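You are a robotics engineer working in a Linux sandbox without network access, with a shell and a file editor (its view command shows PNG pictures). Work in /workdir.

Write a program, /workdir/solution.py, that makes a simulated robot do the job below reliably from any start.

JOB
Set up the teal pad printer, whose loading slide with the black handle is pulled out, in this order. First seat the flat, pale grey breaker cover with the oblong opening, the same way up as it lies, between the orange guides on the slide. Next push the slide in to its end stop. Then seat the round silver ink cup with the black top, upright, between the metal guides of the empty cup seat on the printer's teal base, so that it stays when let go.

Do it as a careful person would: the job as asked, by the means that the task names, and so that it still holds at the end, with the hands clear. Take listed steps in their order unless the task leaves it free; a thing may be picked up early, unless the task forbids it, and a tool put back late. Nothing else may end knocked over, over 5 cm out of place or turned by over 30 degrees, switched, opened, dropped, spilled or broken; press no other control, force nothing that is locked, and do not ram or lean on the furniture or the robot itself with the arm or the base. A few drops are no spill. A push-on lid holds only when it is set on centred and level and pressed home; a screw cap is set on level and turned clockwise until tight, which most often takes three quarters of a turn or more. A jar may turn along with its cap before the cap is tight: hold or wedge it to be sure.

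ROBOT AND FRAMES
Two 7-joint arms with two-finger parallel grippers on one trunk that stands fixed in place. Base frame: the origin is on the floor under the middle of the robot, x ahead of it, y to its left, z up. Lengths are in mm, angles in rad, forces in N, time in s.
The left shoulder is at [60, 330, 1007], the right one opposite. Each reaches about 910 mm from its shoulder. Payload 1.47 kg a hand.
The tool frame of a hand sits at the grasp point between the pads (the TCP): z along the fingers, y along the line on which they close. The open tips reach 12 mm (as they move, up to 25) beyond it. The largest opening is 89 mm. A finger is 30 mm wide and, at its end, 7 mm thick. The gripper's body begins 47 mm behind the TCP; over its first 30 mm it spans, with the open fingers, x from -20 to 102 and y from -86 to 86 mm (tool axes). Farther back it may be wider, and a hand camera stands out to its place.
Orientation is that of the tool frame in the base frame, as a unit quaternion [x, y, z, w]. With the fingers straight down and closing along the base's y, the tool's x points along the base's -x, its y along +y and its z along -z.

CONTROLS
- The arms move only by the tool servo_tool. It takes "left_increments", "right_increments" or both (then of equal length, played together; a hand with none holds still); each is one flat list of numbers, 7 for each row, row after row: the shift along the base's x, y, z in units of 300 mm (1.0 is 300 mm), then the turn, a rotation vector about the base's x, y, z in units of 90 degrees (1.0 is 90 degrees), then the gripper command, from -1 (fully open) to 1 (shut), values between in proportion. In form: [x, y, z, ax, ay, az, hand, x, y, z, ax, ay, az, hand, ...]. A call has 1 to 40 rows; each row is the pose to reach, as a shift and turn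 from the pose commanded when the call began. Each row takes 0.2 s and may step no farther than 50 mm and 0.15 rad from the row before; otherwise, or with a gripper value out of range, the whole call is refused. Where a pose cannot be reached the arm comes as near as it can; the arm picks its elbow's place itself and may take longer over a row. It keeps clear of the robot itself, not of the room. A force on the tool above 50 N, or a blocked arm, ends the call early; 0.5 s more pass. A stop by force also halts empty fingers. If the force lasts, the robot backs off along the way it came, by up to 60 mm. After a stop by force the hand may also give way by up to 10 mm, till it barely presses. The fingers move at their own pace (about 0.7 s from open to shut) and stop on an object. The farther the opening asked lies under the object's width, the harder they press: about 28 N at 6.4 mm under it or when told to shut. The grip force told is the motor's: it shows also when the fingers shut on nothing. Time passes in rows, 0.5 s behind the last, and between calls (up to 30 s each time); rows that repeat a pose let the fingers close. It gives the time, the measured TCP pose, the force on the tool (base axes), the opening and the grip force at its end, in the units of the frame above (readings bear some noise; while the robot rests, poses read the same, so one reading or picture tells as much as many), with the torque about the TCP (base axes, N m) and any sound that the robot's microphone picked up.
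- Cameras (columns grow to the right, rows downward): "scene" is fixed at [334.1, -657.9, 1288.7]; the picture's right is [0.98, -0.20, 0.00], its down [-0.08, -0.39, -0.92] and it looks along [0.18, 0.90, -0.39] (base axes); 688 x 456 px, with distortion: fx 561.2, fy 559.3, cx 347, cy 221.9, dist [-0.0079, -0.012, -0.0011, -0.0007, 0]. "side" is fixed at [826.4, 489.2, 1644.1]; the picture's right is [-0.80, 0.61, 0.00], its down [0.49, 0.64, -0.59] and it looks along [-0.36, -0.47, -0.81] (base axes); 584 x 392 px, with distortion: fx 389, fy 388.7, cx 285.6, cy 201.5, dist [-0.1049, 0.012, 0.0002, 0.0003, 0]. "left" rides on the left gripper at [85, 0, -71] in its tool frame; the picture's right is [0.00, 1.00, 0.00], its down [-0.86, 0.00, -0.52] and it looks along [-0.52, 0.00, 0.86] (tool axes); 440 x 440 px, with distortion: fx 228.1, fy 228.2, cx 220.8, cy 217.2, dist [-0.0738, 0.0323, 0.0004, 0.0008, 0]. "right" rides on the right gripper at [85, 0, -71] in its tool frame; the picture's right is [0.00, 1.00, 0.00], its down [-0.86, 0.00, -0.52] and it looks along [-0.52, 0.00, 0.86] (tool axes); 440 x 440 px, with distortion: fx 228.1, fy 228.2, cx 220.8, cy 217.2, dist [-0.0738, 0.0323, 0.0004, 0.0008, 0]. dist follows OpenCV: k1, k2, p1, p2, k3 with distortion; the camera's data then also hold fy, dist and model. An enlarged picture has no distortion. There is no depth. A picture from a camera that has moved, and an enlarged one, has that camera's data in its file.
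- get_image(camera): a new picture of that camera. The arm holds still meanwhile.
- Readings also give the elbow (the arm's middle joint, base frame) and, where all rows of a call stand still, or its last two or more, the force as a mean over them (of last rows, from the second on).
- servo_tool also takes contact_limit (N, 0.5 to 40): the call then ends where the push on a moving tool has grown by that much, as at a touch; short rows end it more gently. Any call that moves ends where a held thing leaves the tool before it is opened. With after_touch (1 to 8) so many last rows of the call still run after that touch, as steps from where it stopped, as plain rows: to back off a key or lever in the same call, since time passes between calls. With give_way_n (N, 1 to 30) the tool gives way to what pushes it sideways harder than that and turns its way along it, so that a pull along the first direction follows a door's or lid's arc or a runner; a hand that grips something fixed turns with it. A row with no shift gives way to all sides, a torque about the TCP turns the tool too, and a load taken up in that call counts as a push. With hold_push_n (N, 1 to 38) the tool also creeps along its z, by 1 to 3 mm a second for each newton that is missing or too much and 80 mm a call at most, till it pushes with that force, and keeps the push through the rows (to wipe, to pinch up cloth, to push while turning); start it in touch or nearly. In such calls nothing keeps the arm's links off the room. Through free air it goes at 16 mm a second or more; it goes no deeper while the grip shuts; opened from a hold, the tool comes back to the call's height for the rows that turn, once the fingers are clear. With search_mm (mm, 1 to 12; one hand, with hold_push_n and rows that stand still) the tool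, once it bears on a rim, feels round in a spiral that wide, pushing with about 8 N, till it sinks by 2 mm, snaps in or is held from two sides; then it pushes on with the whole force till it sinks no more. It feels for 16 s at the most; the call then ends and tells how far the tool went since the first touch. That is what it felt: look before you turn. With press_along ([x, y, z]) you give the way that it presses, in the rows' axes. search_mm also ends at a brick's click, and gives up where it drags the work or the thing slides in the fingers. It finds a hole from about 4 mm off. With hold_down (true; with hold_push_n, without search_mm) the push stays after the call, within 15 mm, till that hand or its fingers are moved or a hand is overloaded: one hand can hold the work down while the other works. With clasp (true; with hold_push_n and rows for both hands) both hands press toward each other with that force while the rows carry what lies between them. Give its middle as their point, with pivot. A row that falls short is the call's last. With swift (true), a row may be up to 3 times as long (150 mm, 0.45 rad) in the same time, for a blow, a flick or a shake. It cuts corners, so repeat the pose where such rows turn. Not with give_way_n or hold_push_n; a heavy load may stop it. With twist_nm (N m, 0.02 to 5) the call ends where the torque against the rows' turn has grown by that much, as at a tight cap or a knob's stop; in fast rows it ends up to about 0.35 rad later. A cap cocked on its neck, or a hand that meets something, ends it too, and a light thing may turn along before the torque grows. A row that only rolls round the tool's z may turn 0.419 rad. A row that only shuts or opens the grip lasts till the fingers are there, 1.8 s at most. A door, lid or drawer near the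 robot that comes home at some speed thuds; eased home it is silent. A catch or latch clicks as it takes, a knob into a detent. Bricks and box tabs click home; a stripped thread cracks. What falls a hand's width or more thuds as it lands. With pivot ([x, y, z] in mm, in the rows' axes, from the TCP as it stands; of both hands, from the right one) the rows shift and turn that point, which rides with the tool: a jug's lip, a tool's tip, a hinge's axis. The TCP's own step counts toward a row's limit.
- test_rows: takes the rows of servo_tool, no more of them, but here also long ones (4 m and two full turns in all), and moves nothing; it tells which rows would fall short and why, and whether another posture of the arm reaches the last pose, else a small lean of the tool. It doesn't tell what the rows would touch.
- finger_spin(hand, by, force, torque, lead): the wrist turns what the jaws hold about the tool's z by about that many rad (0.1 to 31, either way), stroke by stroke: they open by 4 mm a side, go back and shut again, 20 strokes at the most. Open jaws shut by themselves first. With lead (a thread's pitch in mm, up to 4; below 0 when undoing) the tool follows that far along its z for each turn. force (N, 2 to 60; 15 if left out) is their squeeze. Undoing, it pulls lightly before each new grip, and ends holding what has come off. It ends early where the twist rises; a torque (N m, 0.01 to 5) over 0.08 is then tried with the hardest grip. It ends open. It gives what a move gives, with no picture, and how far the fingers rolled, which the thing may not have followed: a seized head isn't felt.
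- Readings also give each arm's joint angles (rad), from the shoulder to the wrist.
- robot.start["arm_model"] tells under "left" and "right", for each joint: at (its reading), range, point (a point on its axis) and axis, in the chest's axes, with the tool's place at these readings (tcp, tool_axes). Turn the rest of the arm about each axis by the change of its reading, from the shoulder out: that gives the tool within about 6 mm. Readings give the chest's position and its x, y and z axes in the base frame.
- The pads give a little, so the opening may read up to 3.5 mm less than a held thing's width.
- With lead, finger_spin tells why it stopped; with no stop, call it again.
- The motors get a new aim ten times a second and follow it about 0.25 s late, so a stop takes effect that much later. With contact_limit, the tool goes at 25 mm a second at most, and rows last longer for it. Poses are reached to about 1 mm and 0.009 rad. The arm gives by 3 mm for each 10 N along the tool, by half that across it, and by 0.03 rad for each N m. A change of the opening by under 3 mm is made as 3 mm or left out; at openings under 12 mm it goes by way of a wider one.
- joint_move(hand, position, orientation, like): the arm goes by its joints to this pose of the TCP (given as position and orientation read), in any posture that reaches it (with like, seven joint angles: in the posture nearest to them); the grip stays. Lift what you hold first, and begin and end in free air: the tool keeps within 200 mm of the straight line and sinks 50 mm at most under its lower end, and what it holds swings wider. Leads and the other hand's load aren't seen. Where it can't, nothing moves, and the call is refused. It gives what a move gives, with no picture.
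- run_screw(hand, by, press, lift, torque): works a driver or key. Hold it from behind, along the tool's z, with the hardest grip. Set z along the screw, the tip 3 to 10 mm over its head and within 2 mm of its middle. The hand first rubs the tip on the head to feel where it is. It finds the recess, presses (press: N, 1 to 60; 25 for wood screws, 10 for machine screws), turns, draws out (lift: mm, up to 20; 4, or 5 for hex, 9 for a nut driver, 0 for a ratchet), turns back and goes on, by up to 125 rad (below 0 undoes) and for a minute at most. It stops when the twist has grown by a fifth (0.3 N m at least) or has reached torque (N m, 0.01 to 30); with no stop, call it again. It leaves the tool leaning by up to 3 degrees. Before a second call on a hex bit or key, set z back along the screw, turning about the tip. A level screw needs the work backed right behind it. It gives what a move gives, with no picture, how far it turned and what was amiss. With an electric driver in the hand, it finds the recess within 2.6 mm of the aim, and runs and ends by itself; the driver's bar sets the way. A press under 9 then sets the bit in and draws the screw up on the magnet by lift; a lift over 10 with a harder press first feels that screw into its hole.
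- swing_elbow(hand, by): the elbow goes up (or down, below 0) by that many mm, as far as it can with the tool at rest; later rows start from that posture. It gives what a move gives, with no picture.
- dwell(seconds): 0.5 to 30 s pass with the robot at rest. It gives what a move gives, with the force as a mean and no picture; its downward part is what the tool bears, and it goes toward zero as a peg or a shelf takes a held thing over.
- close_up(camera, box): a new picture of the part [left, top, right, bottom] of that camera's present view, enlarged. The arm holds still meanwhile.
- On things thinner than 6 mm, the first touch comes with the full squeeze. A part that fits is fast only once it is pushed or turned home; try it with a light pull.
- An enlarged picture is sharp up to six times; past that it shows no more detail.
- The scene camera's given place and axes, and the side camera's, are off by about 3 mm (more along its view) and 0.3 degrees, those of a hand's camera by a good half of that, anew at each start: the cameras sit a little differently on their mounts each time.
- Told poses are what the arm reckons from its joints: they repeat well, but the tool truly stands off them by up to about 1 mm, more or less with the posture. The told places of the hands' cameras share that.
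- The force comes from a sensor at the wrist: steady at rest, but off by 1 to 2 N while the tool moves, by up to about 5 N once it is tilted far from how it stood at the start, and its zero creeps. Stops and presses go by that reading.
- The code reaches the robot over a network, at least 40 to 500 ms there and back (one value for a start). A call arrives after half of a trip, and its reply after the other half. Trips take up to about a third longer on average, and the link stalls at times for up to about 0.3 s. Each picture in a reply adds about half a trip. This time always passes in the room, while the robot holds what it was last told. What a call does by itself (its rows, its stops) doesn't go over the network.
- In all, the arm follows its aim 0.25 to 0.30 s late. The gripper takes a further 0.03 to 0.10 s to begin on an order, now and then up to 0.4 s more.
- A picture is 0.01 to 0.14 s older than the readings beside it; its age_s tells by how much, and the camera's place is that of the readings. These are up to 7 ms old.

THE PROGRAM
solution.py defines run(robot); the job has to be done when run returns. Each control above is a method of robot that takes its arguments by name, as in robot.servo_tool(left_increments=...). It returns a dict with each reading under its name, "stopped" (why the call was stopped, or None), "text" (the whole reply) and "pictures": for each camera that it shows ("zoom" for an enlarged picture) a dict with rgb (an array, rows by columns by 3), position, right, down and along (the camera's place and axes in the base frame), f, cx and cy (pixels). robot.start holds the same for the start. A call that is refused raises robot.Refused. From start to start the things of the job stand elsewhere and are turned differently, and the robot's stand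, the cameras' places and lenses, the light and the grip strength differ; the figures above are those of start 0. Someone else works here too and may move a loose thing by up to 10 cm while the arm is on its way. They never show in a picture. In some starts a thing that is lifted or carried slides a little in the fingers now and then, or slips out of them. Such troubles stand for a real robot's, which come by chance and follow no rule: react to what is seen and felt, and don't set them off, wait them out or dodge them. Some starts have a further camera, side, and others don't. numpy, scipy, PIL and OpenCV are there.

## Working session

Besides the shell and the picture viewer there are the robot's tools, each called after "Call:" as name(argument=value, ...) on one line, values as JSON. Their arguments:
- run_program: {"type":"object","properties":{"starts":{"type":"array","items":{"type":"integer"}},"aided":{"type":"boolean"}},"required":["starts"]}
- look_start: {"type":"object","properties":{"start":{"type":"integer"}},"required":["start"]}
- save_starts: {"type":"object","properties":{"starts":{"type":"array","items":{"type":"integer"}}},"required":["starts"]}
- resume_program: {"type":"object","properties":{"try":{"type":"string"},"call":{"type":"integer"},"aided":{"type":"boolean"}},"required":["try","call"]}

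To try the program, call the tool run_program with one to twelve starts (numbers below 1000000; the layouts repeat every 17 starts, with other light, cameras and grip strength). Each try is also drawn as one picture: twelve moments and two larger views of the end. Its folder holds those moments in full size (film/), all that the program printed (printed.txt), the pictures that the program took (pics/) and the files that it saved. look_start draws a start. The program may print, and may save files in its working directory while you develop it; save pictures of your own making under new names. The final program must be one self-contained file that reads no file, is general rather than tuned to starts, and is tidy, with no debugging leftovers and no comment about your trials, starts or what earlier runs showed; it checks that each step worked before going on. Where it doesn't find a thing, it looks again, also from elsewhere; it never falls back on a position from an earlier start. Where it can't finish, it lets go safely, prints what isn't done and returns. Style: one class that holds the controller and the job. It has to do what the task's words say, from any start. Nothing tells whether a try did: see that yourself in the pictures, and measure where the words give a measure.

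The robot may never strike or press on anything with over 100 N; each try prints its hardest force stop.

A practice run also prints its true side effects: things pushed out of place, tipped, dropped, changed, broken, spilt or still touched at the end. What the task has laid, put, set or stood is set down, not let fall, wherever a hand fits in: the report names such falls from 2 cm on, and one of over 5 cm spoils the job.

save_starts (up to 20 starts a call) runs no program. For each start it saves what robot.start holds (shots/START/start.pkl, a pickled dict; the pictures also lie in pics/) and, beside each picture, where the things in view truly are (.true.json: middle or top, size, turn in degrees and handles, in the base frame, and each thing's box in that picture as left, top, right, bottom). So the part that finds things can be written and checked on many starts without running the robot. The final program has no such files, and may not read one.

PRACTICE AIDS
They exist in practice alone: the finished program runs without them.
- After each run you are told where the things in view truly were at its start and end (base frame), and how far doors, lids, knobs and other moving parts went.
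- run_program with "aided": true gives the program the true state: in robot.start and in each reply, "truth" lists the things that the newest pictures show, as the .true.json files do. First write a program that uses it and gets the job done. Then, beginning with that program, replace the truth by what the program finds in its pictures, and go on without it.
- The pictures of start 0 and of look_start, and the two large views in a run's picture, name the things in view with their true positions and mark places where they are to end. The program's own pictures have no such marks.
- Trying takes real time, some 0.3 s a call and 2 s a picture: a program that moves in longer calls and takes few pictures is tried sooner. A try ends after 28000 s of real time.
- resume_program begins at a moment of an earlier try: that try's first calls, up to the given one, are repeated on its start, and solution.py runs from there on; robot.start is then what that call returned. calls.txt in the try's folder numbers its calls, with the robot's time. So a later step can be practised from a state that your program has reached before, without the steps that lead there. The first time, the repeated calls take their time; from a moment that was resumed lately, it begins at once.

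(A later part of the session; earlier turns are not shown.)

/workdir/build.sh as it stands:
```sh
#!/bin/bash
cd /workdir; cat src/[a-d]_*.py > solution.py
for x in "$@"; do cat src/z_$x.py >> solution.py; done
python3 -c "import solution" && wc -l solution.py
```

```bash
cd /workdir && head -c 29000 src/d_job.py
```

```text
# ---------------------------------------------------------------- the job

first, second = itemgetter(0), itemgetter(1)

TRIES = 12
HOVER = 70          # how far behind a grip the hand looks at the thing
LIFT = 12           # how high a thing is carried over the bench
RISE = 24           # how high over its nest a thing is lined up
SLACKEN = 10        # how far the fingers open to let go
REGRIP = 25         # the cost of setting a thing down on the way
SETBACK = 10        # the added cost of a grip that has gone wrong once
TOO_AWKWARD = 250
DETOURS = ((0, 0), (-48, 0), (-125, 0), (0, 70), (0, -70), (-48, 170), (-48, -170))
SEEN, FOUND, SURE = 0.62, 0.7, 0.8      # scores: of a thing where it was, of one elsewhere, of no doubt


class PrinterSetup:
    """Drives the two arms and does the job.

    A step that goes wrong raises RuntimeError, or LookupError where a thing can't be got at.
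    """

    def __init__(self, robot):
        self.robot = robot
        self.troubles = (RuntimeError, LookupError, ValueError, robot.Refused)
        self.state = dict(robot.start)
        self.opening = {hand: OPEN for hand in HANDS}
        self.printer = None
        self.loose = [COVER, CUP]
        self.nests = {}     # by a thing's name: the pose in which it is to end
        self.where = {}     # by a thing's name: the pose in which it was last seen lying
        self.leans = {}     # by a thing's name: how far it was seen to lean
        self.held = None    # the hand, the thing, its width and its pose in the tool frame
        self.choice = None  # the hand and the grip last chosen
        self.setbacks = Counter()
        self.lookouts = cycle(LOOKOUTS)

    # ------------------------------------------------------------ steps

    def run(self):
        steps = [("find the printer", self.find_printer),
                 ("seat the breaker cover", self.seat_cover),
                 ("push the slide in", self.push_slide),
                 ("seat the ink cup", lambda: self.seat(CUP))]
        while steps and self.attempt(*steps[0]):
            steps.pop(0)
        if self.held:
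            self.attempt("put the load down", self.let_go)
        for hand in HANDS:
            self.attempt(f"take the {hand} hand away", lambda: self.travel(hand, PARKED[hand]))
        print("Not done: " + "; ".join(name for name, _ in steps) if steps else "The printer is set up.")

    def attempt(self, name, step):
        for _ in range(TRIES):
            try:
                step()
                return True
            except self.troubles as trouble:
                print(f"Trying to {name}: {trouble}")
                self.setbacks[self.choice] += 1
        return False

    def find_printer(self):
        """Find the orange guides from afar, then measure them from close by."""
        self.printer = None
        for view in self.views_around():
            planes = [frame(625, 0, z) for z in view["position"][2] - np.geomspace(200, 700, 18) if 650 < z < 1020]
            fits = [fit(view, COVER["nest"], guess, (20, 20, 30, 0.05, 0.05, 10), share=0.8)
                    for guess in candidates(view, GUIDES, range(-40, 41, 10), planes, (375, 700))]
            pose, score = max(fits, key=lambda item: item[1] or 0, default=(None, 0))
            if (score or 0) > SEEN:
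                self.printer = self.nests[COVER["name"]] = pose
                self.survey(view)
                self.printer = self.measure_slide()
                self.nests[CUP["name"]] = self.printer @ CUP["nest_places"][0]
                return
        raise RuntimeError("the orange guides are nowhere to be seen")

    def seat_cover(self):
        """Seat the cover.  A mishap may have nudged the slide, or left the cover under it."""
        try:
            self.seat(COVER)
        except self.troubles as trouble:
            if not self.held:
                self.measure_slide()
                if isinstance(trouble, LookupError):
                    self.shove(ASIDE if self.is_ready(COVER) else 0)
            raise

    def seat(self, thing):
        """Bring a thing into its nest, by way of a waiting place where one grip won't do."""
        if self.held and self.held["tries"] > 1:
            self.let_go()
        for _ in range(4):
            if not self.held:
                self.find(thing)
                if not self.is_ready(thing) and abs((inv(self.printer) @ self.where[thing["name"]])[1, 3]) > 150:
                    self.shove(0)
                    continue
                self.pick(thing)
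            if self.held:
                self.put_down(seating=True)
            if self.is_ready(thing) and self.is_seated(thing):
                return
        raise RuntimeError(f"the {thing['name']} is not in its place yet")

    def push_slide(self):
        """Push the slide by its handle till it stops; see that it went all the way, with the cover."""
        if not self.is_seated(COVER):
            self.shove(0)
            self.seat_cover()
        self.shove(STROKE)
        if self.slide_travel() < STROKE - 4:
            raise RuntimeError(f"the slide is still {STROKE - self.slide_travel():.0f} mm out")
        if not self.is_seated(COVER, within=7):
            raise RuntimeError("the cover is no longer between the guides")
        self.loose = [CUP]

    def let_go(self):
        """Set the load down at a waiting place, or failing that on what lies under it."""
        try:
            if self.held:
                self.put_down(seating=False)
        except self.troubles:
            if self.held:
                self.lower_to_touch(self.held["hand"])
                self.release(self.held["hand"])

    # ------------------------------------------------------------ handling

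    def pick(self, thing):
        """Grip a thing and lift it, or draw it clear, unless a close look shows it to be in its nest."""
        name, looked = thing["name"], False
        for _ in range(5):
            _, hand, grip, goal = self.best_grip(thing, looked)
            hover, self.choice = goal @ frame(z=-HOVER), (hand, id(grip))
            if looked and self.is_at(hand, hover, 12):
                break
            self.get_ready(hand, grip["opening"])
            self.travel(hand, hover)
            looked = self.examine(hand, thing)
            if looked and self.is_seated(thing):
                return
            self.find(thing)
        else:
            raise RuntimeError(f"the {name} is not where the hand looks for it")

        self.set_opening(hand, grip["opening"])
        self.move(hand, hover, 10)
        if not grip["width"]:
            return self.drag(hand, thing, goal)
        lying = self.where[name]
        if not self.move(hand, goal, 4, limit=4) and not self.is_at(hand, goal, 4):
            self.back_away(hand, f"a finger touched something on its way round the {name}")
        if not self.examine(hand, thing) or distance(lying, self.where[name]) > 6:
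            self.back_away(hand, f"the {name} is not between the fingers")
        pose = inv(self.tool(hand)) @ self.where[name]
        self.set_opening(hand, 0)
        width = self.state[f"{hand}_grip_width"]
        if abs(width - grip["width"]) > 5:
            self.set_opening(hand, grip["opening"])
            self.back_away(hand, f"the fingers closed to {width:.0f} mm on the {name}")
        self.held = dict(hand=hand, thing=thing, width=width, pose=pose, tries=0)
        del self.where[name]
        room_to_turn = 25 * (self.leans[name] > TIPPED)
        if not self.move(hand, frame(z=LIFT + room_to_turn) @ self.tool(hand), 4, limit=10):
            raise RuntimeError(f"the {name} caught on something")

    def drag(self, hand, thing, hooked):
        """Hook a thing and draw it over the bench to a waiting place."""
        lying, boxes = self.where[thing["name"]], self.obstacles(without=thing)

        def cost(shift):
            steps = np.array([frame(*shift * part) for part in np.linspace(0, 1, 12)])
            return (norm(shift) / 20 + crowding(gaps(steps @ hooked, hand_balls(0), boxes)).mean()
                    + crowding(gaps(steps @ lying, thing["balls"], rising_over(lying, boxes))).mean()
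                    + self.strain(hand, steps @ hooked).max())

        shift = min(((self.printer @ place - lying)[:3, 3] * (1, 1, 0) for place in WAITING_PLACES), key=cost)
        self.move(hand, frame(z=15) @ hooked, 4, limit=4)
        if self.move(hand, frame(z=-10) @ hooked, 2, limit=4) or not self.is_at(hand, hooked, 9):
            self.back_away(hand, f"the fingertips did not come down into the {thing['name']}")
        self.move(hand, frame(*shift[:2], 1) @ self.tool(hand), 4, limit=10)
        self.where[thing["name"]] = frame(*(self.tool(hand) - hooked)[:2, 3]) @ lying
        self.move(hand, frame(z=15) @ self.tool(hand), 6)
        self.move(hand, self.tool(hand) @ frame(z=-HOVER), 10)
        self.examine(hand, thing)

    def put_down(self, seating):
        """Carry the held thing over its place, line it up by sight and lower it to a touch."""
        held, looked = self.held, False
        hand, thing = held["hand"], held["thing"]
        held["tries"] += 1
        sights = deque(thing["sights"])
        for _ in range(6):
            target, in_nest = self.best_place(seating)
            goal = target @ inv(held["pose"])
            # The hand stands back a little, so that its camera sees the nest past the load.
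            back = -sights[0] * frame(yaw=facing_of(goal))[:2, 0] * in_nest
            sight = frame(*back, RISE if in_nest else LIFT) @ goal
            if looked and self.is_at(hand, sight, 10):
                break
            self.travel(hand, sight)
            view = self.look(hand)
            load_shows = self.measure_load(view)
            looked = not in_nest or self.measure_nest(view, thing) and load_shows
            if not looked:
                sights.rotate(-1)
        else:
            raise RuntimeError(f"the {thing['name']} can't be lined up")

        above = frame(z=RISE - 6 if in_nest else LIFT) @ goal
        self.move(hand, above, 6)
        touched = not self.move(hand, frame(z=-8) @ goal, 2.5, limit=4)
        height = self.tool(hand)[2, 3] - goal[2, 3]
        if not touched or height > (4.5 if in_nest else 9):
            self.move(hand, above, 6)
            raise RuntimeError(f"the {thing['name']} stopped {height:.0f} mm over its place")
        self.release(hand)
        if not self.examine(hand, thing):
            self.where.pop(thing["name"], None)

    def release(self, hand):
        held, self.held = self.held, None
        self.where[held["thing"]["name"]] = self.tool(hand) @ held["pose"]
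        self.set_opening(hand, held["width"] + SLACKEN)
        self.move(hand, self.tool(hand) @ frame(z=-held["thing"]["retreat"]), 6)

    def lower_to_touch(self, hand):
        if self.move(hand, frame(z=-150) @ self.tool(hand), 3, limit=4):
            raise RuntimeError("there is nothing under the hand to set its load on")

    def back_away(self, hand, reason):
        self.move(hand, self.tool(hand) @ frame(z=-HOVER), 10)
        raise RuntimeError(reason)

    def shove(self, travel):
        """Move the slide with the backs of the shut fingers till it is this far in, and measure it."""
        slide, stroke = self.nests[COVER["name"]], travel - self.slide_travel()
        way = slide[:3, 0] * (1 if travel else -1)
        overrun = 0 if travel == ASIDE else 14

        def cost(option):
            ends = np.array([option[1], frame(*way * abs(stroke)) @ option[1]])
            return (self.strain(option[0], ends)
                    + crowding(gaps(ends, hand_balls(0), placed(self.printer, PRINTER_BOXES)))).sum()

        hand, touch = min(((hand, slide @ hand_frame(*(PUSH_AT if travel else PULL_AT), facing, 0))
                           for hand in HANDS for facing in (90, -90)), key=cost)
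        self.get_ready(hand, 0)
        self.travel(hand, frame(z=35) @ frame(*-12 * way) @ touch)
        if not self.move(hand, frame(*-12 * way) @ touch, 5, limit=5):
            self.back_away(hand, "the fingers touched something on their way to the slide")
        for limit in (8, 20, 32, 40):
            arrived = self.move(hand, frame(*way * (abs(stroke) + overrun)) @ touch, 3, limit=limit)
            moved = (self.tool(hand) - touch)[:3, 3] @ way
            if arrived or "click" in str(self.state["heard"]) or not travel and moved > abs(stroke) - 5:
                break
        moved = frame(*way * np.clip(moved, 0, abs(stroke)))
        if self.is_seated(COVER):
            self.where[COVER["name"]] = moved @ self.where[COVER["name"]]
        self.nests[COVER["name"]] = moved @ slide
        self.move(hand, frame(*-12 * way) @ self.tool(hand), 6)
        self.move(hand, frame(z=45) @ self.tool(hand), 15)
        self.measure_slide()

    # ------------------------------------------------------------ seeing

    def look(self, camera):
        view = dict(self.robot.get_image(camera=camera)["pictures"][camera])
        view["layers"] = channels(view)
        view["balls"] = np.vstack([moved_balls(self.tool(hand), hand_balls(self.state[f"{hand}_grip_width"]))
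                                   for hand in HANDS])
        return view

    def views_around(self):
        """Pictures from one lookout after the other, and last from the fixed cameras."""
        for hand, pose in islice(self.lookouts, len(LOOKOUTS)):
            self.get_ready(hand, OPEN)
            self.travel(hand, pose)
            yield self.look(hand)
        for camera in self.robot.start["pictures"]:
            if camera not in HANDS:
                yield self.look(camera)

    def find(self, thing):
        """See to it that the thing's place is known, looking from elsewhere as needed."""
        def views():
            yield from (self.look(hand) for hand in self.nearest_hands())
            yield from self.views_around()

        search = views()
        while thing["name"] not in self.where:
            view = next(search, None)
            if view is None:
                raise LookupError(f"the {thing['name']} is nowhere to be seen")
            self.survey(view, sought=thing)

    def nearest_hands(self):
        return sorted(HANDS, key=lambda hand: self.tool(hand)[2, 3])

    def examine(self, hand, thing):
        """Take a close look at a thing, and at its nest if it lies there.  True if it was seen."""
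        view, name = self.look(hand), thing["name"]
        if name not in self.survey(view):
            return False
        if distance(self.where[name], self.nests[name]) < 40:
            self.measure_nest(view, thing)
        return True

    def survey(self, view, sought=None):
        """Bring the loose things' places up to date.  Gives the names of those seen."""
        seen = []
        for thing in self.loose:
            name, boxes = thing["name"], self.solids(without=thing)
            if self.held and self.held["thing"] is thing:
                continue
            pose, score = None, 0
            if name in self.where:
                pose, score = fit(view, thing["edges"], self.where[name], RESTING, boxes)
                if score is None or distance(pose, frame(*view["position"])) > 450 and score < SEEN:
                    continue
                score *= score > SEEN and self.is_borne(pose, boxes)
            for how in thing["postures"][:None if thing is sought else 1]:
                if score < SURE:
                    pose, score = max([(pose, score), *self.search(view, thing, boxes, **how)], key=second)
            if score:
                self.where[name] = pose if lean(pose) > TIPPED else level(pose)
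                self.leans[name] = lean(pose)
                seen.append(name)
            else:
                self.where.pop(name, None)
        return seen

    def search(self, view, thing, boxes, shape, yaws, planes, size, poses, slack):
        """The poses, with their scores, in which the picture shows a thing in this posture."""
        for spot, guess in product(candidates(view, shape, yaws, self.printer @ planes, size), poses):
            pose, score = fit(view, thing["edges"], spot @ guess, slack, boxes, share=0.45)
            if (score or 0) > FOUND and self.is_borne(pose, boxes):
                yield pose, score

    def is_borne(self, pose, boxes):
        """Whether the bench or one of the boxes is there to bear a thing in this pose."""
        gap = gaps(pose, np.zeros((1, 4)), boxes + placed(self.printer, BENCH_BOX)).min()
        return -10 < gap < 12 + 65 * np.sin(np.radians(min(lean(pose), 90)))

    def measure_slide(self):
        """Look at the guides from one and the same place in front of the printer."""
        self.get_ready("left", OPEN)
        self.travel("left", self.printer @ hand_frame(-70, 70, 110, 0, 40))
        view = self.look("left")
        if not self.measure_nest(view, COVER):
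            raise RuntimeError("the orange guides don't show where they should")
        self.survey(view)
        return self.nests[COVER["name"]]

    def measure_nest(self, view, thing):
        """Measure a thing's nest, wherever it can be.  True if it shows."""
        fits = [fit(view, thing["nest"], guess, (8, 8, 5, 0.05, 0.05, 1), self.solids(), span=11, share=0.25)
                for guess in (self.nests[thing["name"]], *self.printer @ thing["nest_places"])]
        pose, score = max(fits, key=lambda item: (item[1] or 0) + 0.08 * (item is fits[0]))
        if (score or 0) > 0.5:
            self.nests[thing["name"]] = pose
        return (score or 0) > 0.5

    def measure_load(self, view):
        """Measure how the held thing sits in the fingers, where it may have slid or swung.  True if it shows."""
        held = self.held
        thing, tool = held["thing"], self.tool(held["hand"])
        slack = (10, 10, 10, 5, 5, 5) if thing is COVER else (10, 10, 10, 2, 2, 2)
        fits = []
        for x, z, swing in product((0, -12, 12), (0, 8), (0, -12, 12)):
            guess = tool @ frame(x, 0, z) @ turned("y", swing) @ held["pose"]
            pose, score = fit(view, thing["edges"], guess, slack, span=6)
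            fits.append((pose, (score or 0) - abs(swing) / 100 - (abs(x) + z) / 1000))
        pose, score = max(fits, key=second)
        if score > SEEN:
            held["pose"] = inv(tool) @ pose
        return score > SEEN

    def is_ready(self, thing):
        """Whether a thing's nest can take it: the cover's can only with the slide pulled out."""
        return thing is CUP or self.slide_travel() < 15

    def is_seated(self, thing, within=4.5):
        name = thing["name"]
        if name not in self.where:
            return False
        offset = inv(self.nests[name]) @ self.where[name]
        skew = min(abs(wrap(yaw_of(offset) - spin)) for spin in thing["spins"]) if thing is COVER else 0
        return np.abs(offset[:3, 3]).max() < within and skew < 4 and self.leans[name] < 3

    def slide_travel(self):
        return (inv(self.printer) @ self.nests[COVER["name"]])[0, 3]

    # ------------------------------------------------------------ planning

    def solids(self, without=None):
        """The printer and the loose things, held or lying, as boxes."""
        boxes = placed(self.printer, PRINTER_BOXES) + placed(self.nests[COVER["name"]], SLIDE_BOXES)
        for thing in (COVER, CUP):
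            if thing is not without and thing["name"] in self.where:
                boxes += thing_boxes(thing, self.where[thing["name"]])
            elif thing is not without and self.held and self.held["thing"] is thing:
                boxes += thing_boxes(thing, self.tool(self.held["hand"]) @ self.held["pose"])
        return boxes

    def obstacles(self, without=None):
        return (self.solids(without) + placed(self.nests[COVER["name"]], GUIDE_BOXES)
                + placed(self.printer, KEEP_OUT))

    def wrist_roll(self, hand, poses):
        """The camera side's heading, counted from the way that the arm reaches out."""
        reach = poses[..., :3, 3] - SHOULDERS[hand]
        heading = np.degrees(np.arctan2(reach[..., 1], reach[..., 0]))
        # Near the dead angle, the last joint's reading tells on which side the wrist is.
        bias = np.degrees(self.state[f"{hand}_joint angles"][6]) * (0.1 if hand == "left" else -0.1)
        return bias + wrap(facing_of(poses) - heading - bias), heading

    def strain(self, hand, poses):
        """How near the arm comes to its full stretch, its full fold, and the ends of its wrist's range."""
        arm = poses[..., :3, 3] - 247 * poses[..., :3, 2] - SHOULDERS[hand]
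        along = (arm * poses[..., :3, 2]).sum(-1)
        stretch = np.hypot(along, np.sqrt((arm ** 2).sum(-1) - along ** 2) - 76)
        roll, _ = self.wrist_roll(hand, poses)
        tilt = np.degrees(np.arccos(np.clip(-poses[..., 2, 2], -1, 1)))
        excess = (stretch - 636) / 8, (195 - stretch) / 12, (np.abs(roll) - 155) / 12, (tilt - 76) / 4
        return 100 * np.exp(np.minimum(excess, 5)).sum(0)

    def best_spin(self, hand, thing, pose, grip, boxes, taking=False, from_here=False):
        """The cost and the thing's pose for the easiest way to take it, or to leave it, there."""
        spun = np.array([pose @ frame(yaw=spin) for spin in thing["spins"]])
        way, opening = (HOVER, grip["opening"]) if taking else (thing["retreat"], grip["width"] + SLACKEN)
        approach = np.stack([spun @ grip["pose"] @ frame(z=-back) for back in np.linspace(0, way, 4)])
        balls = np.vstack([hand_balls(opening), hand_balls(grip["width"])])
        boxes = rising_over(pose, boxes + placed(self.printer, BENCH_BOX))
        costs = crowding(gaps(approach, balls, boxes).min(0)) + self.strain(hand, approach).max(0)
        if from_here:
            here = self.tool(hand)
            costs += [min(distance(here, hover) / 20, 8) + 3 * norm(turn_between(here, hover))
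                      for hover in approach[-1]]
        return costs.min(), spun[costs.argmin()]

    def effort(self, hand, grip):
        return grip["cost"] + SETBACK * self.setbacks[hand, id(grip)] ** 2

    def places(self, thing, pose, boxes, seating):
        """The nest and the best waiting places, each with the cost of what is left to do from there.

        A thing that has toppled is set right at a waiting place first.
        """
        nest = self.nests[thing["name"]]
        last_legs = sorted(((self.best_spin(hand, thing, nest, grip, boxes)[0] + self.effort(hand, grip), hand, grip)
                            for hand in HANDS for grip in thing["grips"] if grip["width"]), key=first)[:6]

        def option(spot, stance):
            place = self.printer @ spot @ stance
            rest = min(cost + self.best_spin(hand, thing, place, grip, boxes, taking=True)[0]
                       for cost, hand, grip in last_legs)
            around = gaps(place, thing["balls"], rising_over(self.printer @ spot, boxes))
            detour = distance(pose, place) + distance(place, nest) - distance(pose, nest)
            return REGRIP + min(rest, 300) + crowding(around) + detour / 25, place

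        toppled = self.leans[thing["name"]] > 45
        options = [(0, nest)] if seating and self.is_ready(thing) and not toppled else []
        for stances in ([frame()], thing["sideways"] * int(toppled)):
            options += sorted((option(*pair) for pair in product(WAITING_PLACES, stances)), key=first)[:3]
        return options

    def best_grip(self, thing, looked):
        """The cost, hand, grip and tool pose that bring a lying thing most easily to its nest.

        Till the hand has looked closely, a grip that seems too tight may yet do.
        """
        pose, boxes, options = self.where[thing["name"]], self.obstacles(without=thing), []
        places = self.places(thing, pose, boxes, seating=True)
        on_bench = lean(pose) < TIPPED and (inv(self.printer) @ pose)[2, 3] < BENCH + 12
        for hand, grip in product(HANDS, thing["grips"]):
            cost, spun = self.best_spin(hand, thing, pose, grip, boxes, taking=True, from_here=True)
            if cost < TOO_AWKWARD * (1 if looked else 2) and (grip["width"] or on_bench):
                cost += min(rest + self.best_spin(hand, thing, place, grip, boxes)[0]
                            for rest, place in places[0 if grip["width"] else -1:])
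                options.append((cost + self.effort(hand, grip), hand, grip, spun @ grip["pose"]))
        if not options:
            self.survey(next(self.views_around()), sought=thing)
            raise LookupError(f"no hand fits round the {thing['name']}")
        return min(options, key=first)

    def best_place(self, seating):
        """Where to set the held thing down, and whether that is its nest."""
        hand, thing = self.held["hand"], self.held["thing"]
        boxes, grip = self.obstacles(without=thing), dict(self.held, pose=inv(self.held["pose"]))
        options = [(rest, *self.best_spin(hand, thing, place, grip, boxes, from_here=True))
                   for rest, place in self.places(thing, self.tool(hand) @ self.held["pose"], boxes, seating)]
        rest, _, target = min(options, key=lambda option: option[0] + option[1])
        return target, rest == 0

    def between(self, hand, a, b, pace):
        """Poses from a to b; the hand rolls the way round that its wrist allows."""
        spin = sum(self.wrist_roll(hand, b)) - sum(self.wrist_roll(hand, a))
        rest = turn_between(a, frame(yaw=-spin) @ b)
        turn = abs(np.radians(spin)) + norm(rest)
        count = int(max(distance(a, b) / pace, turn / min(0.12, pace / 150))) + 1
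        part = np.linspace(0, 1, count + 1)[:, None]
        poses = np.tile(a, (count + 1, 1, 1))
        poses[:, :3, 3] += part * (b - a)[:3, 3]
        poses[:, :3, :3] = (Rotation.from_rotvec(part * (0, 0, np.radians(spin)))
                            * Rotation.from_rotvec(part * rest)).as_matrix() @ a[:3, :3]
        return poses

    def route(self, hand, goal):
        """The cheapest chain of straight legs to the goal, as (end of leg, least gap on it)."""
        start, load = self.tool(hand), self.held if self.held and self.held["hand"] == hand else None
        balls = hand_balls(self.state[f"{hand}_grip_width"])
        if load:
            balls = np.vstack([balls, moved_balls(load["pose"], load["thing"]["balls"])])
        boxes = self.obstacles(without=load and load["thing"])
        low, high = sorted((start[2, 3], goal[2, 3]))
        nodes = [start, goal]
        for end, turned in product((start, goal), repeat=2):
            for detour, z in product(DETOURS, (low, high, high + 16, max(high + 50, low + 110))):
                node = turned.copy()
                node[:3, 3] = *(end[:2, 3] + self.printer[:2, :2] @ detour), z
                if gaps(node, balls, boxes).min() > 3:
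                    nodes.append(node)
        nodes = np.array(nodes)
        spots, facings = nodes[:, :3, 3], sum(self.wrist_roll(hand, nodes))
        lengths = np.hypot(norm(spots[:, None] - spots, axis=-1), 2 * (facings[:, None] - facings))
        # A load is kept low, so that it has little way to fall.
        costs = 50 + lengths * (1 + bool(load) * ((spots[:, None, 2] + spots[:, 2]) / 2 - low) / 16)
        least = {}
        while True:
            previous, chain = dijkstra(costs, indices=0, return_predecessors=True)[1], [1]
            while chain[0] != 0:
                chain.insert(0, previous[chain[0]])
            legs = list(zip(chain, chain[1:]))
            if all(leg in least for leg in legs):
                return [(nodes[b], least[a, b]) for a, b in legs]
            for a, b in set(legs) - set(least):
                poses = self.between(hand, nodes[a], nodes[b], 12)
                room = gaps(poses, balls, boxes)
                least[a, b] = room.min()
                costs[a, b] += (lengths[a, b] + 10) * np.mean(crowding(1.5 * room) / 1.5 + self.strain(hand, poses) / 20)

    # ------------------------------------------------------------ moving

    def tool(self, hand):
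        return rigid(self.state[f"{hand}_position"], Rotation.from_quat(self.state[f"{hand}_orientation"]))

    def is_at(self, hand, pose, within):
        return distance(self.tool(hand), pose) < within and norm(turn_between(self.tool(hand), pose)) < within / 80

    def get_ready(self, hand, opening):
        """Park the other hand, unwind this arm if it is wound up or its wrist flipped, and set its fingers."""
        other = HANDS[hand == "left"]
        self.travel(other, PARKED[other])
        for raised in (0, 25, 50):      # the straighter the wrist, the more easily it flips back
            joints = self.state[f"{hand}_joint angles"]
            if np.abs(joints[0:5:2]).max() > 1.8 or joints[5] < -0.3:
                self.travel(hand, frame(2 * raised, 0, raised) @ PARKED[hand] @ turned("y", raised))
                here = {key: self.state[f"{hand}_{key}"] for key in ("positio
```

```bash
cd /workdir && tail -c +29001 src/d_job.py
```

```text
n", "orientation")}
                with suppress(self.robot.Refused):
                    self.state.update(self.robot.joint_move(hand=hand, like=PARKED_JOINTS, **here))
        self.set_opening(hand, opening)

    def travel(self, hand, goal):
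        """Go to a pose round the obstacles: briskly in the open, feeling the way where it is tight."""
        if self.is_at(hand, goal, 3):
            return
        for end, gap in self.route(hand, goal) if self.printer is not None else [(goal, np.inf)]:
            start = self.tool(hand)
            if not (self.move(hand, end, 5, limit=7) if gap < 9 else self.move(hand, end, 20 if self.held else 40)):
                way_back = self.between(hand, self.tool(hand), start, 15)
                self.move(hand, way_back[1], 5)
                raise RuntimeError(f"the {hand} hand met something on its way")
            # An elbow that hangs out behind and aside would wind the shoulder up as the arm reaches forward.
            _, lift, twist, *_ = self.state[f"{hand}_joint angles"]
            if lift < -0.25 and 0.8 < abs(twist) < 1.8:
                self.state.update(self.robot.swing_elbow(hand=hand, by=100))

    def move(self, hand, goal, pace, limit=None):
        """Go straight to a pose, `pace` mm a row.  False if a touch stopped the hand."""
        while True:
            poses = list(self.between(hand, self.tool(hand), goal, pace)[1:])
            part = poses[:20 if pace > 10 else 38]
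            self.send(hand, part + part[-1:], **({"contact_limit": limit} if limit else {}))
            self.check_hold()
            if self.state["stopped"]:
                return False
            if not self.is_at(hand, part[-1], 12):
                raise RuntimeError(f"the {hand} arm fell short")
            if len(part) == len(poses):
                return True

    def set_opening(self, hand, opening):
        if opening != self.opening[hand]:
            self.opening[hand] = opening
            self.send(hand, [self.tool(hand)] * 3)

    def send(self, hand, poses, **options):
        start, command = self.tool(hand), 1 - 2 * self.opening[hand] / OPEN
        rows = [[*(pose - start)[:3, 3] / 300, *turn_between(start, pose) / (np.pi / 2), command] for pose in poses]
        reply = self.robot.servo_tool(**{f"{hand}_increments": np.ravel(rows).tolist()}, **options)
        self.state.update({"heard": None, **reply})

    def check_hold(self):
        """Notice a load that has left the fingers, and take the hand off it."""
        if not self.held or self.state[f"{self.held['hand']}_grip_width"] > self.held["width"] - 8:
            return
        hand, name, self.held = self.held["hand"], self.held["thing"]["name"], None
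        self.send(hand, [self.tool(hand)] * 4)
        width = self.state[f"{hand}_grip_width"]
        if width > 5:   # the fingers have caught a narrower part of it
            self.lower_to_touch(hand)
            self.set_opening(hand, min(width + SLACKEN, OPEN))
        self.move(hand, frame(z=HOVER) @ self.tool(hand), 15)
        self.set_opening(hand, OPEN)
        raise RuntimeError(f"the {name} slipped out of the fingers")


def run(robot):
    PrinterSetup(robot).run()
```

```bash
cd /workdir && ./build.sh dev && cat src/z_dev.py && cat summ.py | head -50 && cat ll.sh && ls runs | tail -20
```

```text
1161 solution.py


# ---- development hooks
import pickle, time, builtins, os
_LOG = [None]
def print(*a, **k):
    if os.environ.get('DEVOUT'): return builtins.print(*a, **k)
    if _LOG[0] is None: _LOG[0] = open('log.txt', 'w')
    builtins.print(*a, **k, file=_LOG[0], flush=True)
    if str(a[0]).startswith(('Trying', 'Not done', 'The printer')): builtins.print('#%d' % _n[0], *a)
def _fmt(p):
    return '(%6.1f %6.1f %6.1f | %6.1f' % (*p[:3, 3], yaw_of(p)) + (' lean %.1f to %.0f)' % (lean(p), np.degrees(np.arctan2(p[1, 2], p[0, 2]))) if lean(p) > .3 else ')')
def _tf(p):
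    return '(%6.1f %6.1f %6.1f | f%6.1f t%5.1f)' % (*p[:3, 3], facing_of(p), 180 - lean(p))
_P = PrinterSetup
_n = [0, 0]
def _wrap(name, after):
    f = getattr(_P, name)
    def g(self, *a, **k):
        t = time.process_time(); r = f(self, *a, **k); after(self, a, k, r, time.process_time() - t); return r
    setattr(_P, name, g)
def _send(s, a, k, r, t):
    h = a[0]; _n[0] += 1; st = s.state
    print('  #%d %5.1fs %s n%d' % (_n[0], st['clock'], h[0], len(a[1])), _tf(s.tool(h)), 'err %.1f %.3f' % (distance(s.tool(h), a[1][-1]), norm(turn_between(s.tool(h), a[1][-1]))),
          k.get('contact_limit', ''), 'w%.1f' % st[h + '_grip_width'], 'F', st[h + '_ft_force'], 'J', np.round(st[h + '_joint angles'], 1).tolist(), 'e%d' % st[h + '_elbow'][2], (st['stopped'] or '')[:130], st['heard'] or '')
def _look(s, a, k, r, t):
    _n[0] += 1; _n[1] += 1; print('  #%d look %d' % (_n[0], _n[1]), a[0])
    pickle.dump(({k: v for k, v in r.items() if k != 'layers'}, s.printer, dict(s.nests), dict(s.where), s.held and dict(s.held, thing=s.held['thing']['name']), {k: v for k, v in s.state.items() if k not in ('pictures', 'arm_model')}), open('look%02d.pkl' % _n[1], 'wb'))
_scores = []
_fit = fit
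def fit(view, shape, *a, **k):
    r = _fit(view, shape, *a, **k); _scores.append(('G' if shape is COVER['nest'] else 'S' if shape is CUP['nest'] else 'C' if shape is COVER['edges'] else 'K', r[1])); return r
def _sc():
    out = ''
    for key in 'GSCK':
        v = ['-' if x is None else '%d' % (100 * x) for c, x in _scores if c == key]
        if len(v) > 10: v = v[:1] + ['|'] + sorted([x for x in v[1:] if x != '-'], key=int)[::-1][:6]
        if v: out += ' %s[%s]' % (key, ' '.join(v))
    _scores.clear(); return out
_wrap('send', _send); _wrap('look', _look)
_wrap('survey', lambda s, a, k, r, t: print('survey', [(n, _fmt(s.where[n]), round(float(s.leans[n]), 1)) for n in r], 'unknown:', [x['name'] for x in (COVER, CUP) if x['name'] not in s.where], _sc(), '%.1fs' % t))
_wrap('measure_nest', lambda s, a, k, r, t: print('nest', r, _fmt(s.nests[a[1]['name']]), _sc()))
_wrap('measure_load', lambda s, a, k, r, t: print('load', _fmt(s.tool(s.held['hand']) @ s.held['pose']), 'in tool', np.round(s.held['pose'][:3, 3], 1), _sc()))
_wrap('best_grip', lambda s, a, k, r, t: print('grip', round(r[0]), r[1], _tf(r[2]['pose']), _tf(r[3]), '%.1fs' % t))
_wrap('best_place', lambda s, a, k, r, t: print('place', _fmt(r[0]), r[1], '%.1fs' % t))
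_wrap('route', lambda s, a, k, r, t: print('route', a[0], [(_tf(p), round(float(g))) for p, g in r], '%.1fs' % t))
_init = _P.__init__
def _newinit(s, robot):
    class R:
        def __getattr__(_, n):
            f = getattr(robot, n)
            if n not in ('swing_elbow', 'joint_move'): return f
            def g(**k):
                r = f(**k); _n[0] += 1; h = k['hand']; print('  #%d' % _n[0], n, h, r[h + '_position'], np.round(r[h + '_joint angles'], 1).tolist(), r[h + '_elbow'], r['stopped']); return r
            return g
    _init(s, R())
_P.__init__ = _newinit
import json,glob,pickle,sys
import numpy as np
for s in map(int,sys.argv[1:]):
    T={}
    for f in glob.glob(f'shots/{s}/pics/*.true.json'):
        for t in json.load(open(f))['things']: T[t['name']]=t
    st=pickle.load(open(f'shots/{s}/start.pkl','rb'))
    print('---',s,list(st['pictures']),'L',st['left_position'],'R',st['right_position'],'chest',st['chest position'],'scene',st['pictures']['scene']['position'])
    for n,t in T.items():
        if 'button' in n or 'switch' in n: print('  ',n,t['centre']); continue
        print('  ',n,{k:v for k,v in t.items() if k not in('name','box','moves')})
#!/bin/bash
# compact log: decisions only
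grep -E "^(survey \[\(|grip|place|Trying|DROP|load|nest|drag|Not|The)" runs/$1/log.txt | sed 's/  */ /g; s/breaker //g; s/unknown: \[[^]]*\]//; s/ [0-9.]*s$//; s/\.[0-9] / /g' | cut -c1-${2:-150}
020_start35
020_start36
020_start37
020_start38
020_start39
020_start40
020_start41
020_start42
021_start36
022_start38
023_start36
023_start37
023_start41
023_start44
023_start46
023_start47
023_start49
023_start50
024_start41
025_start46
```

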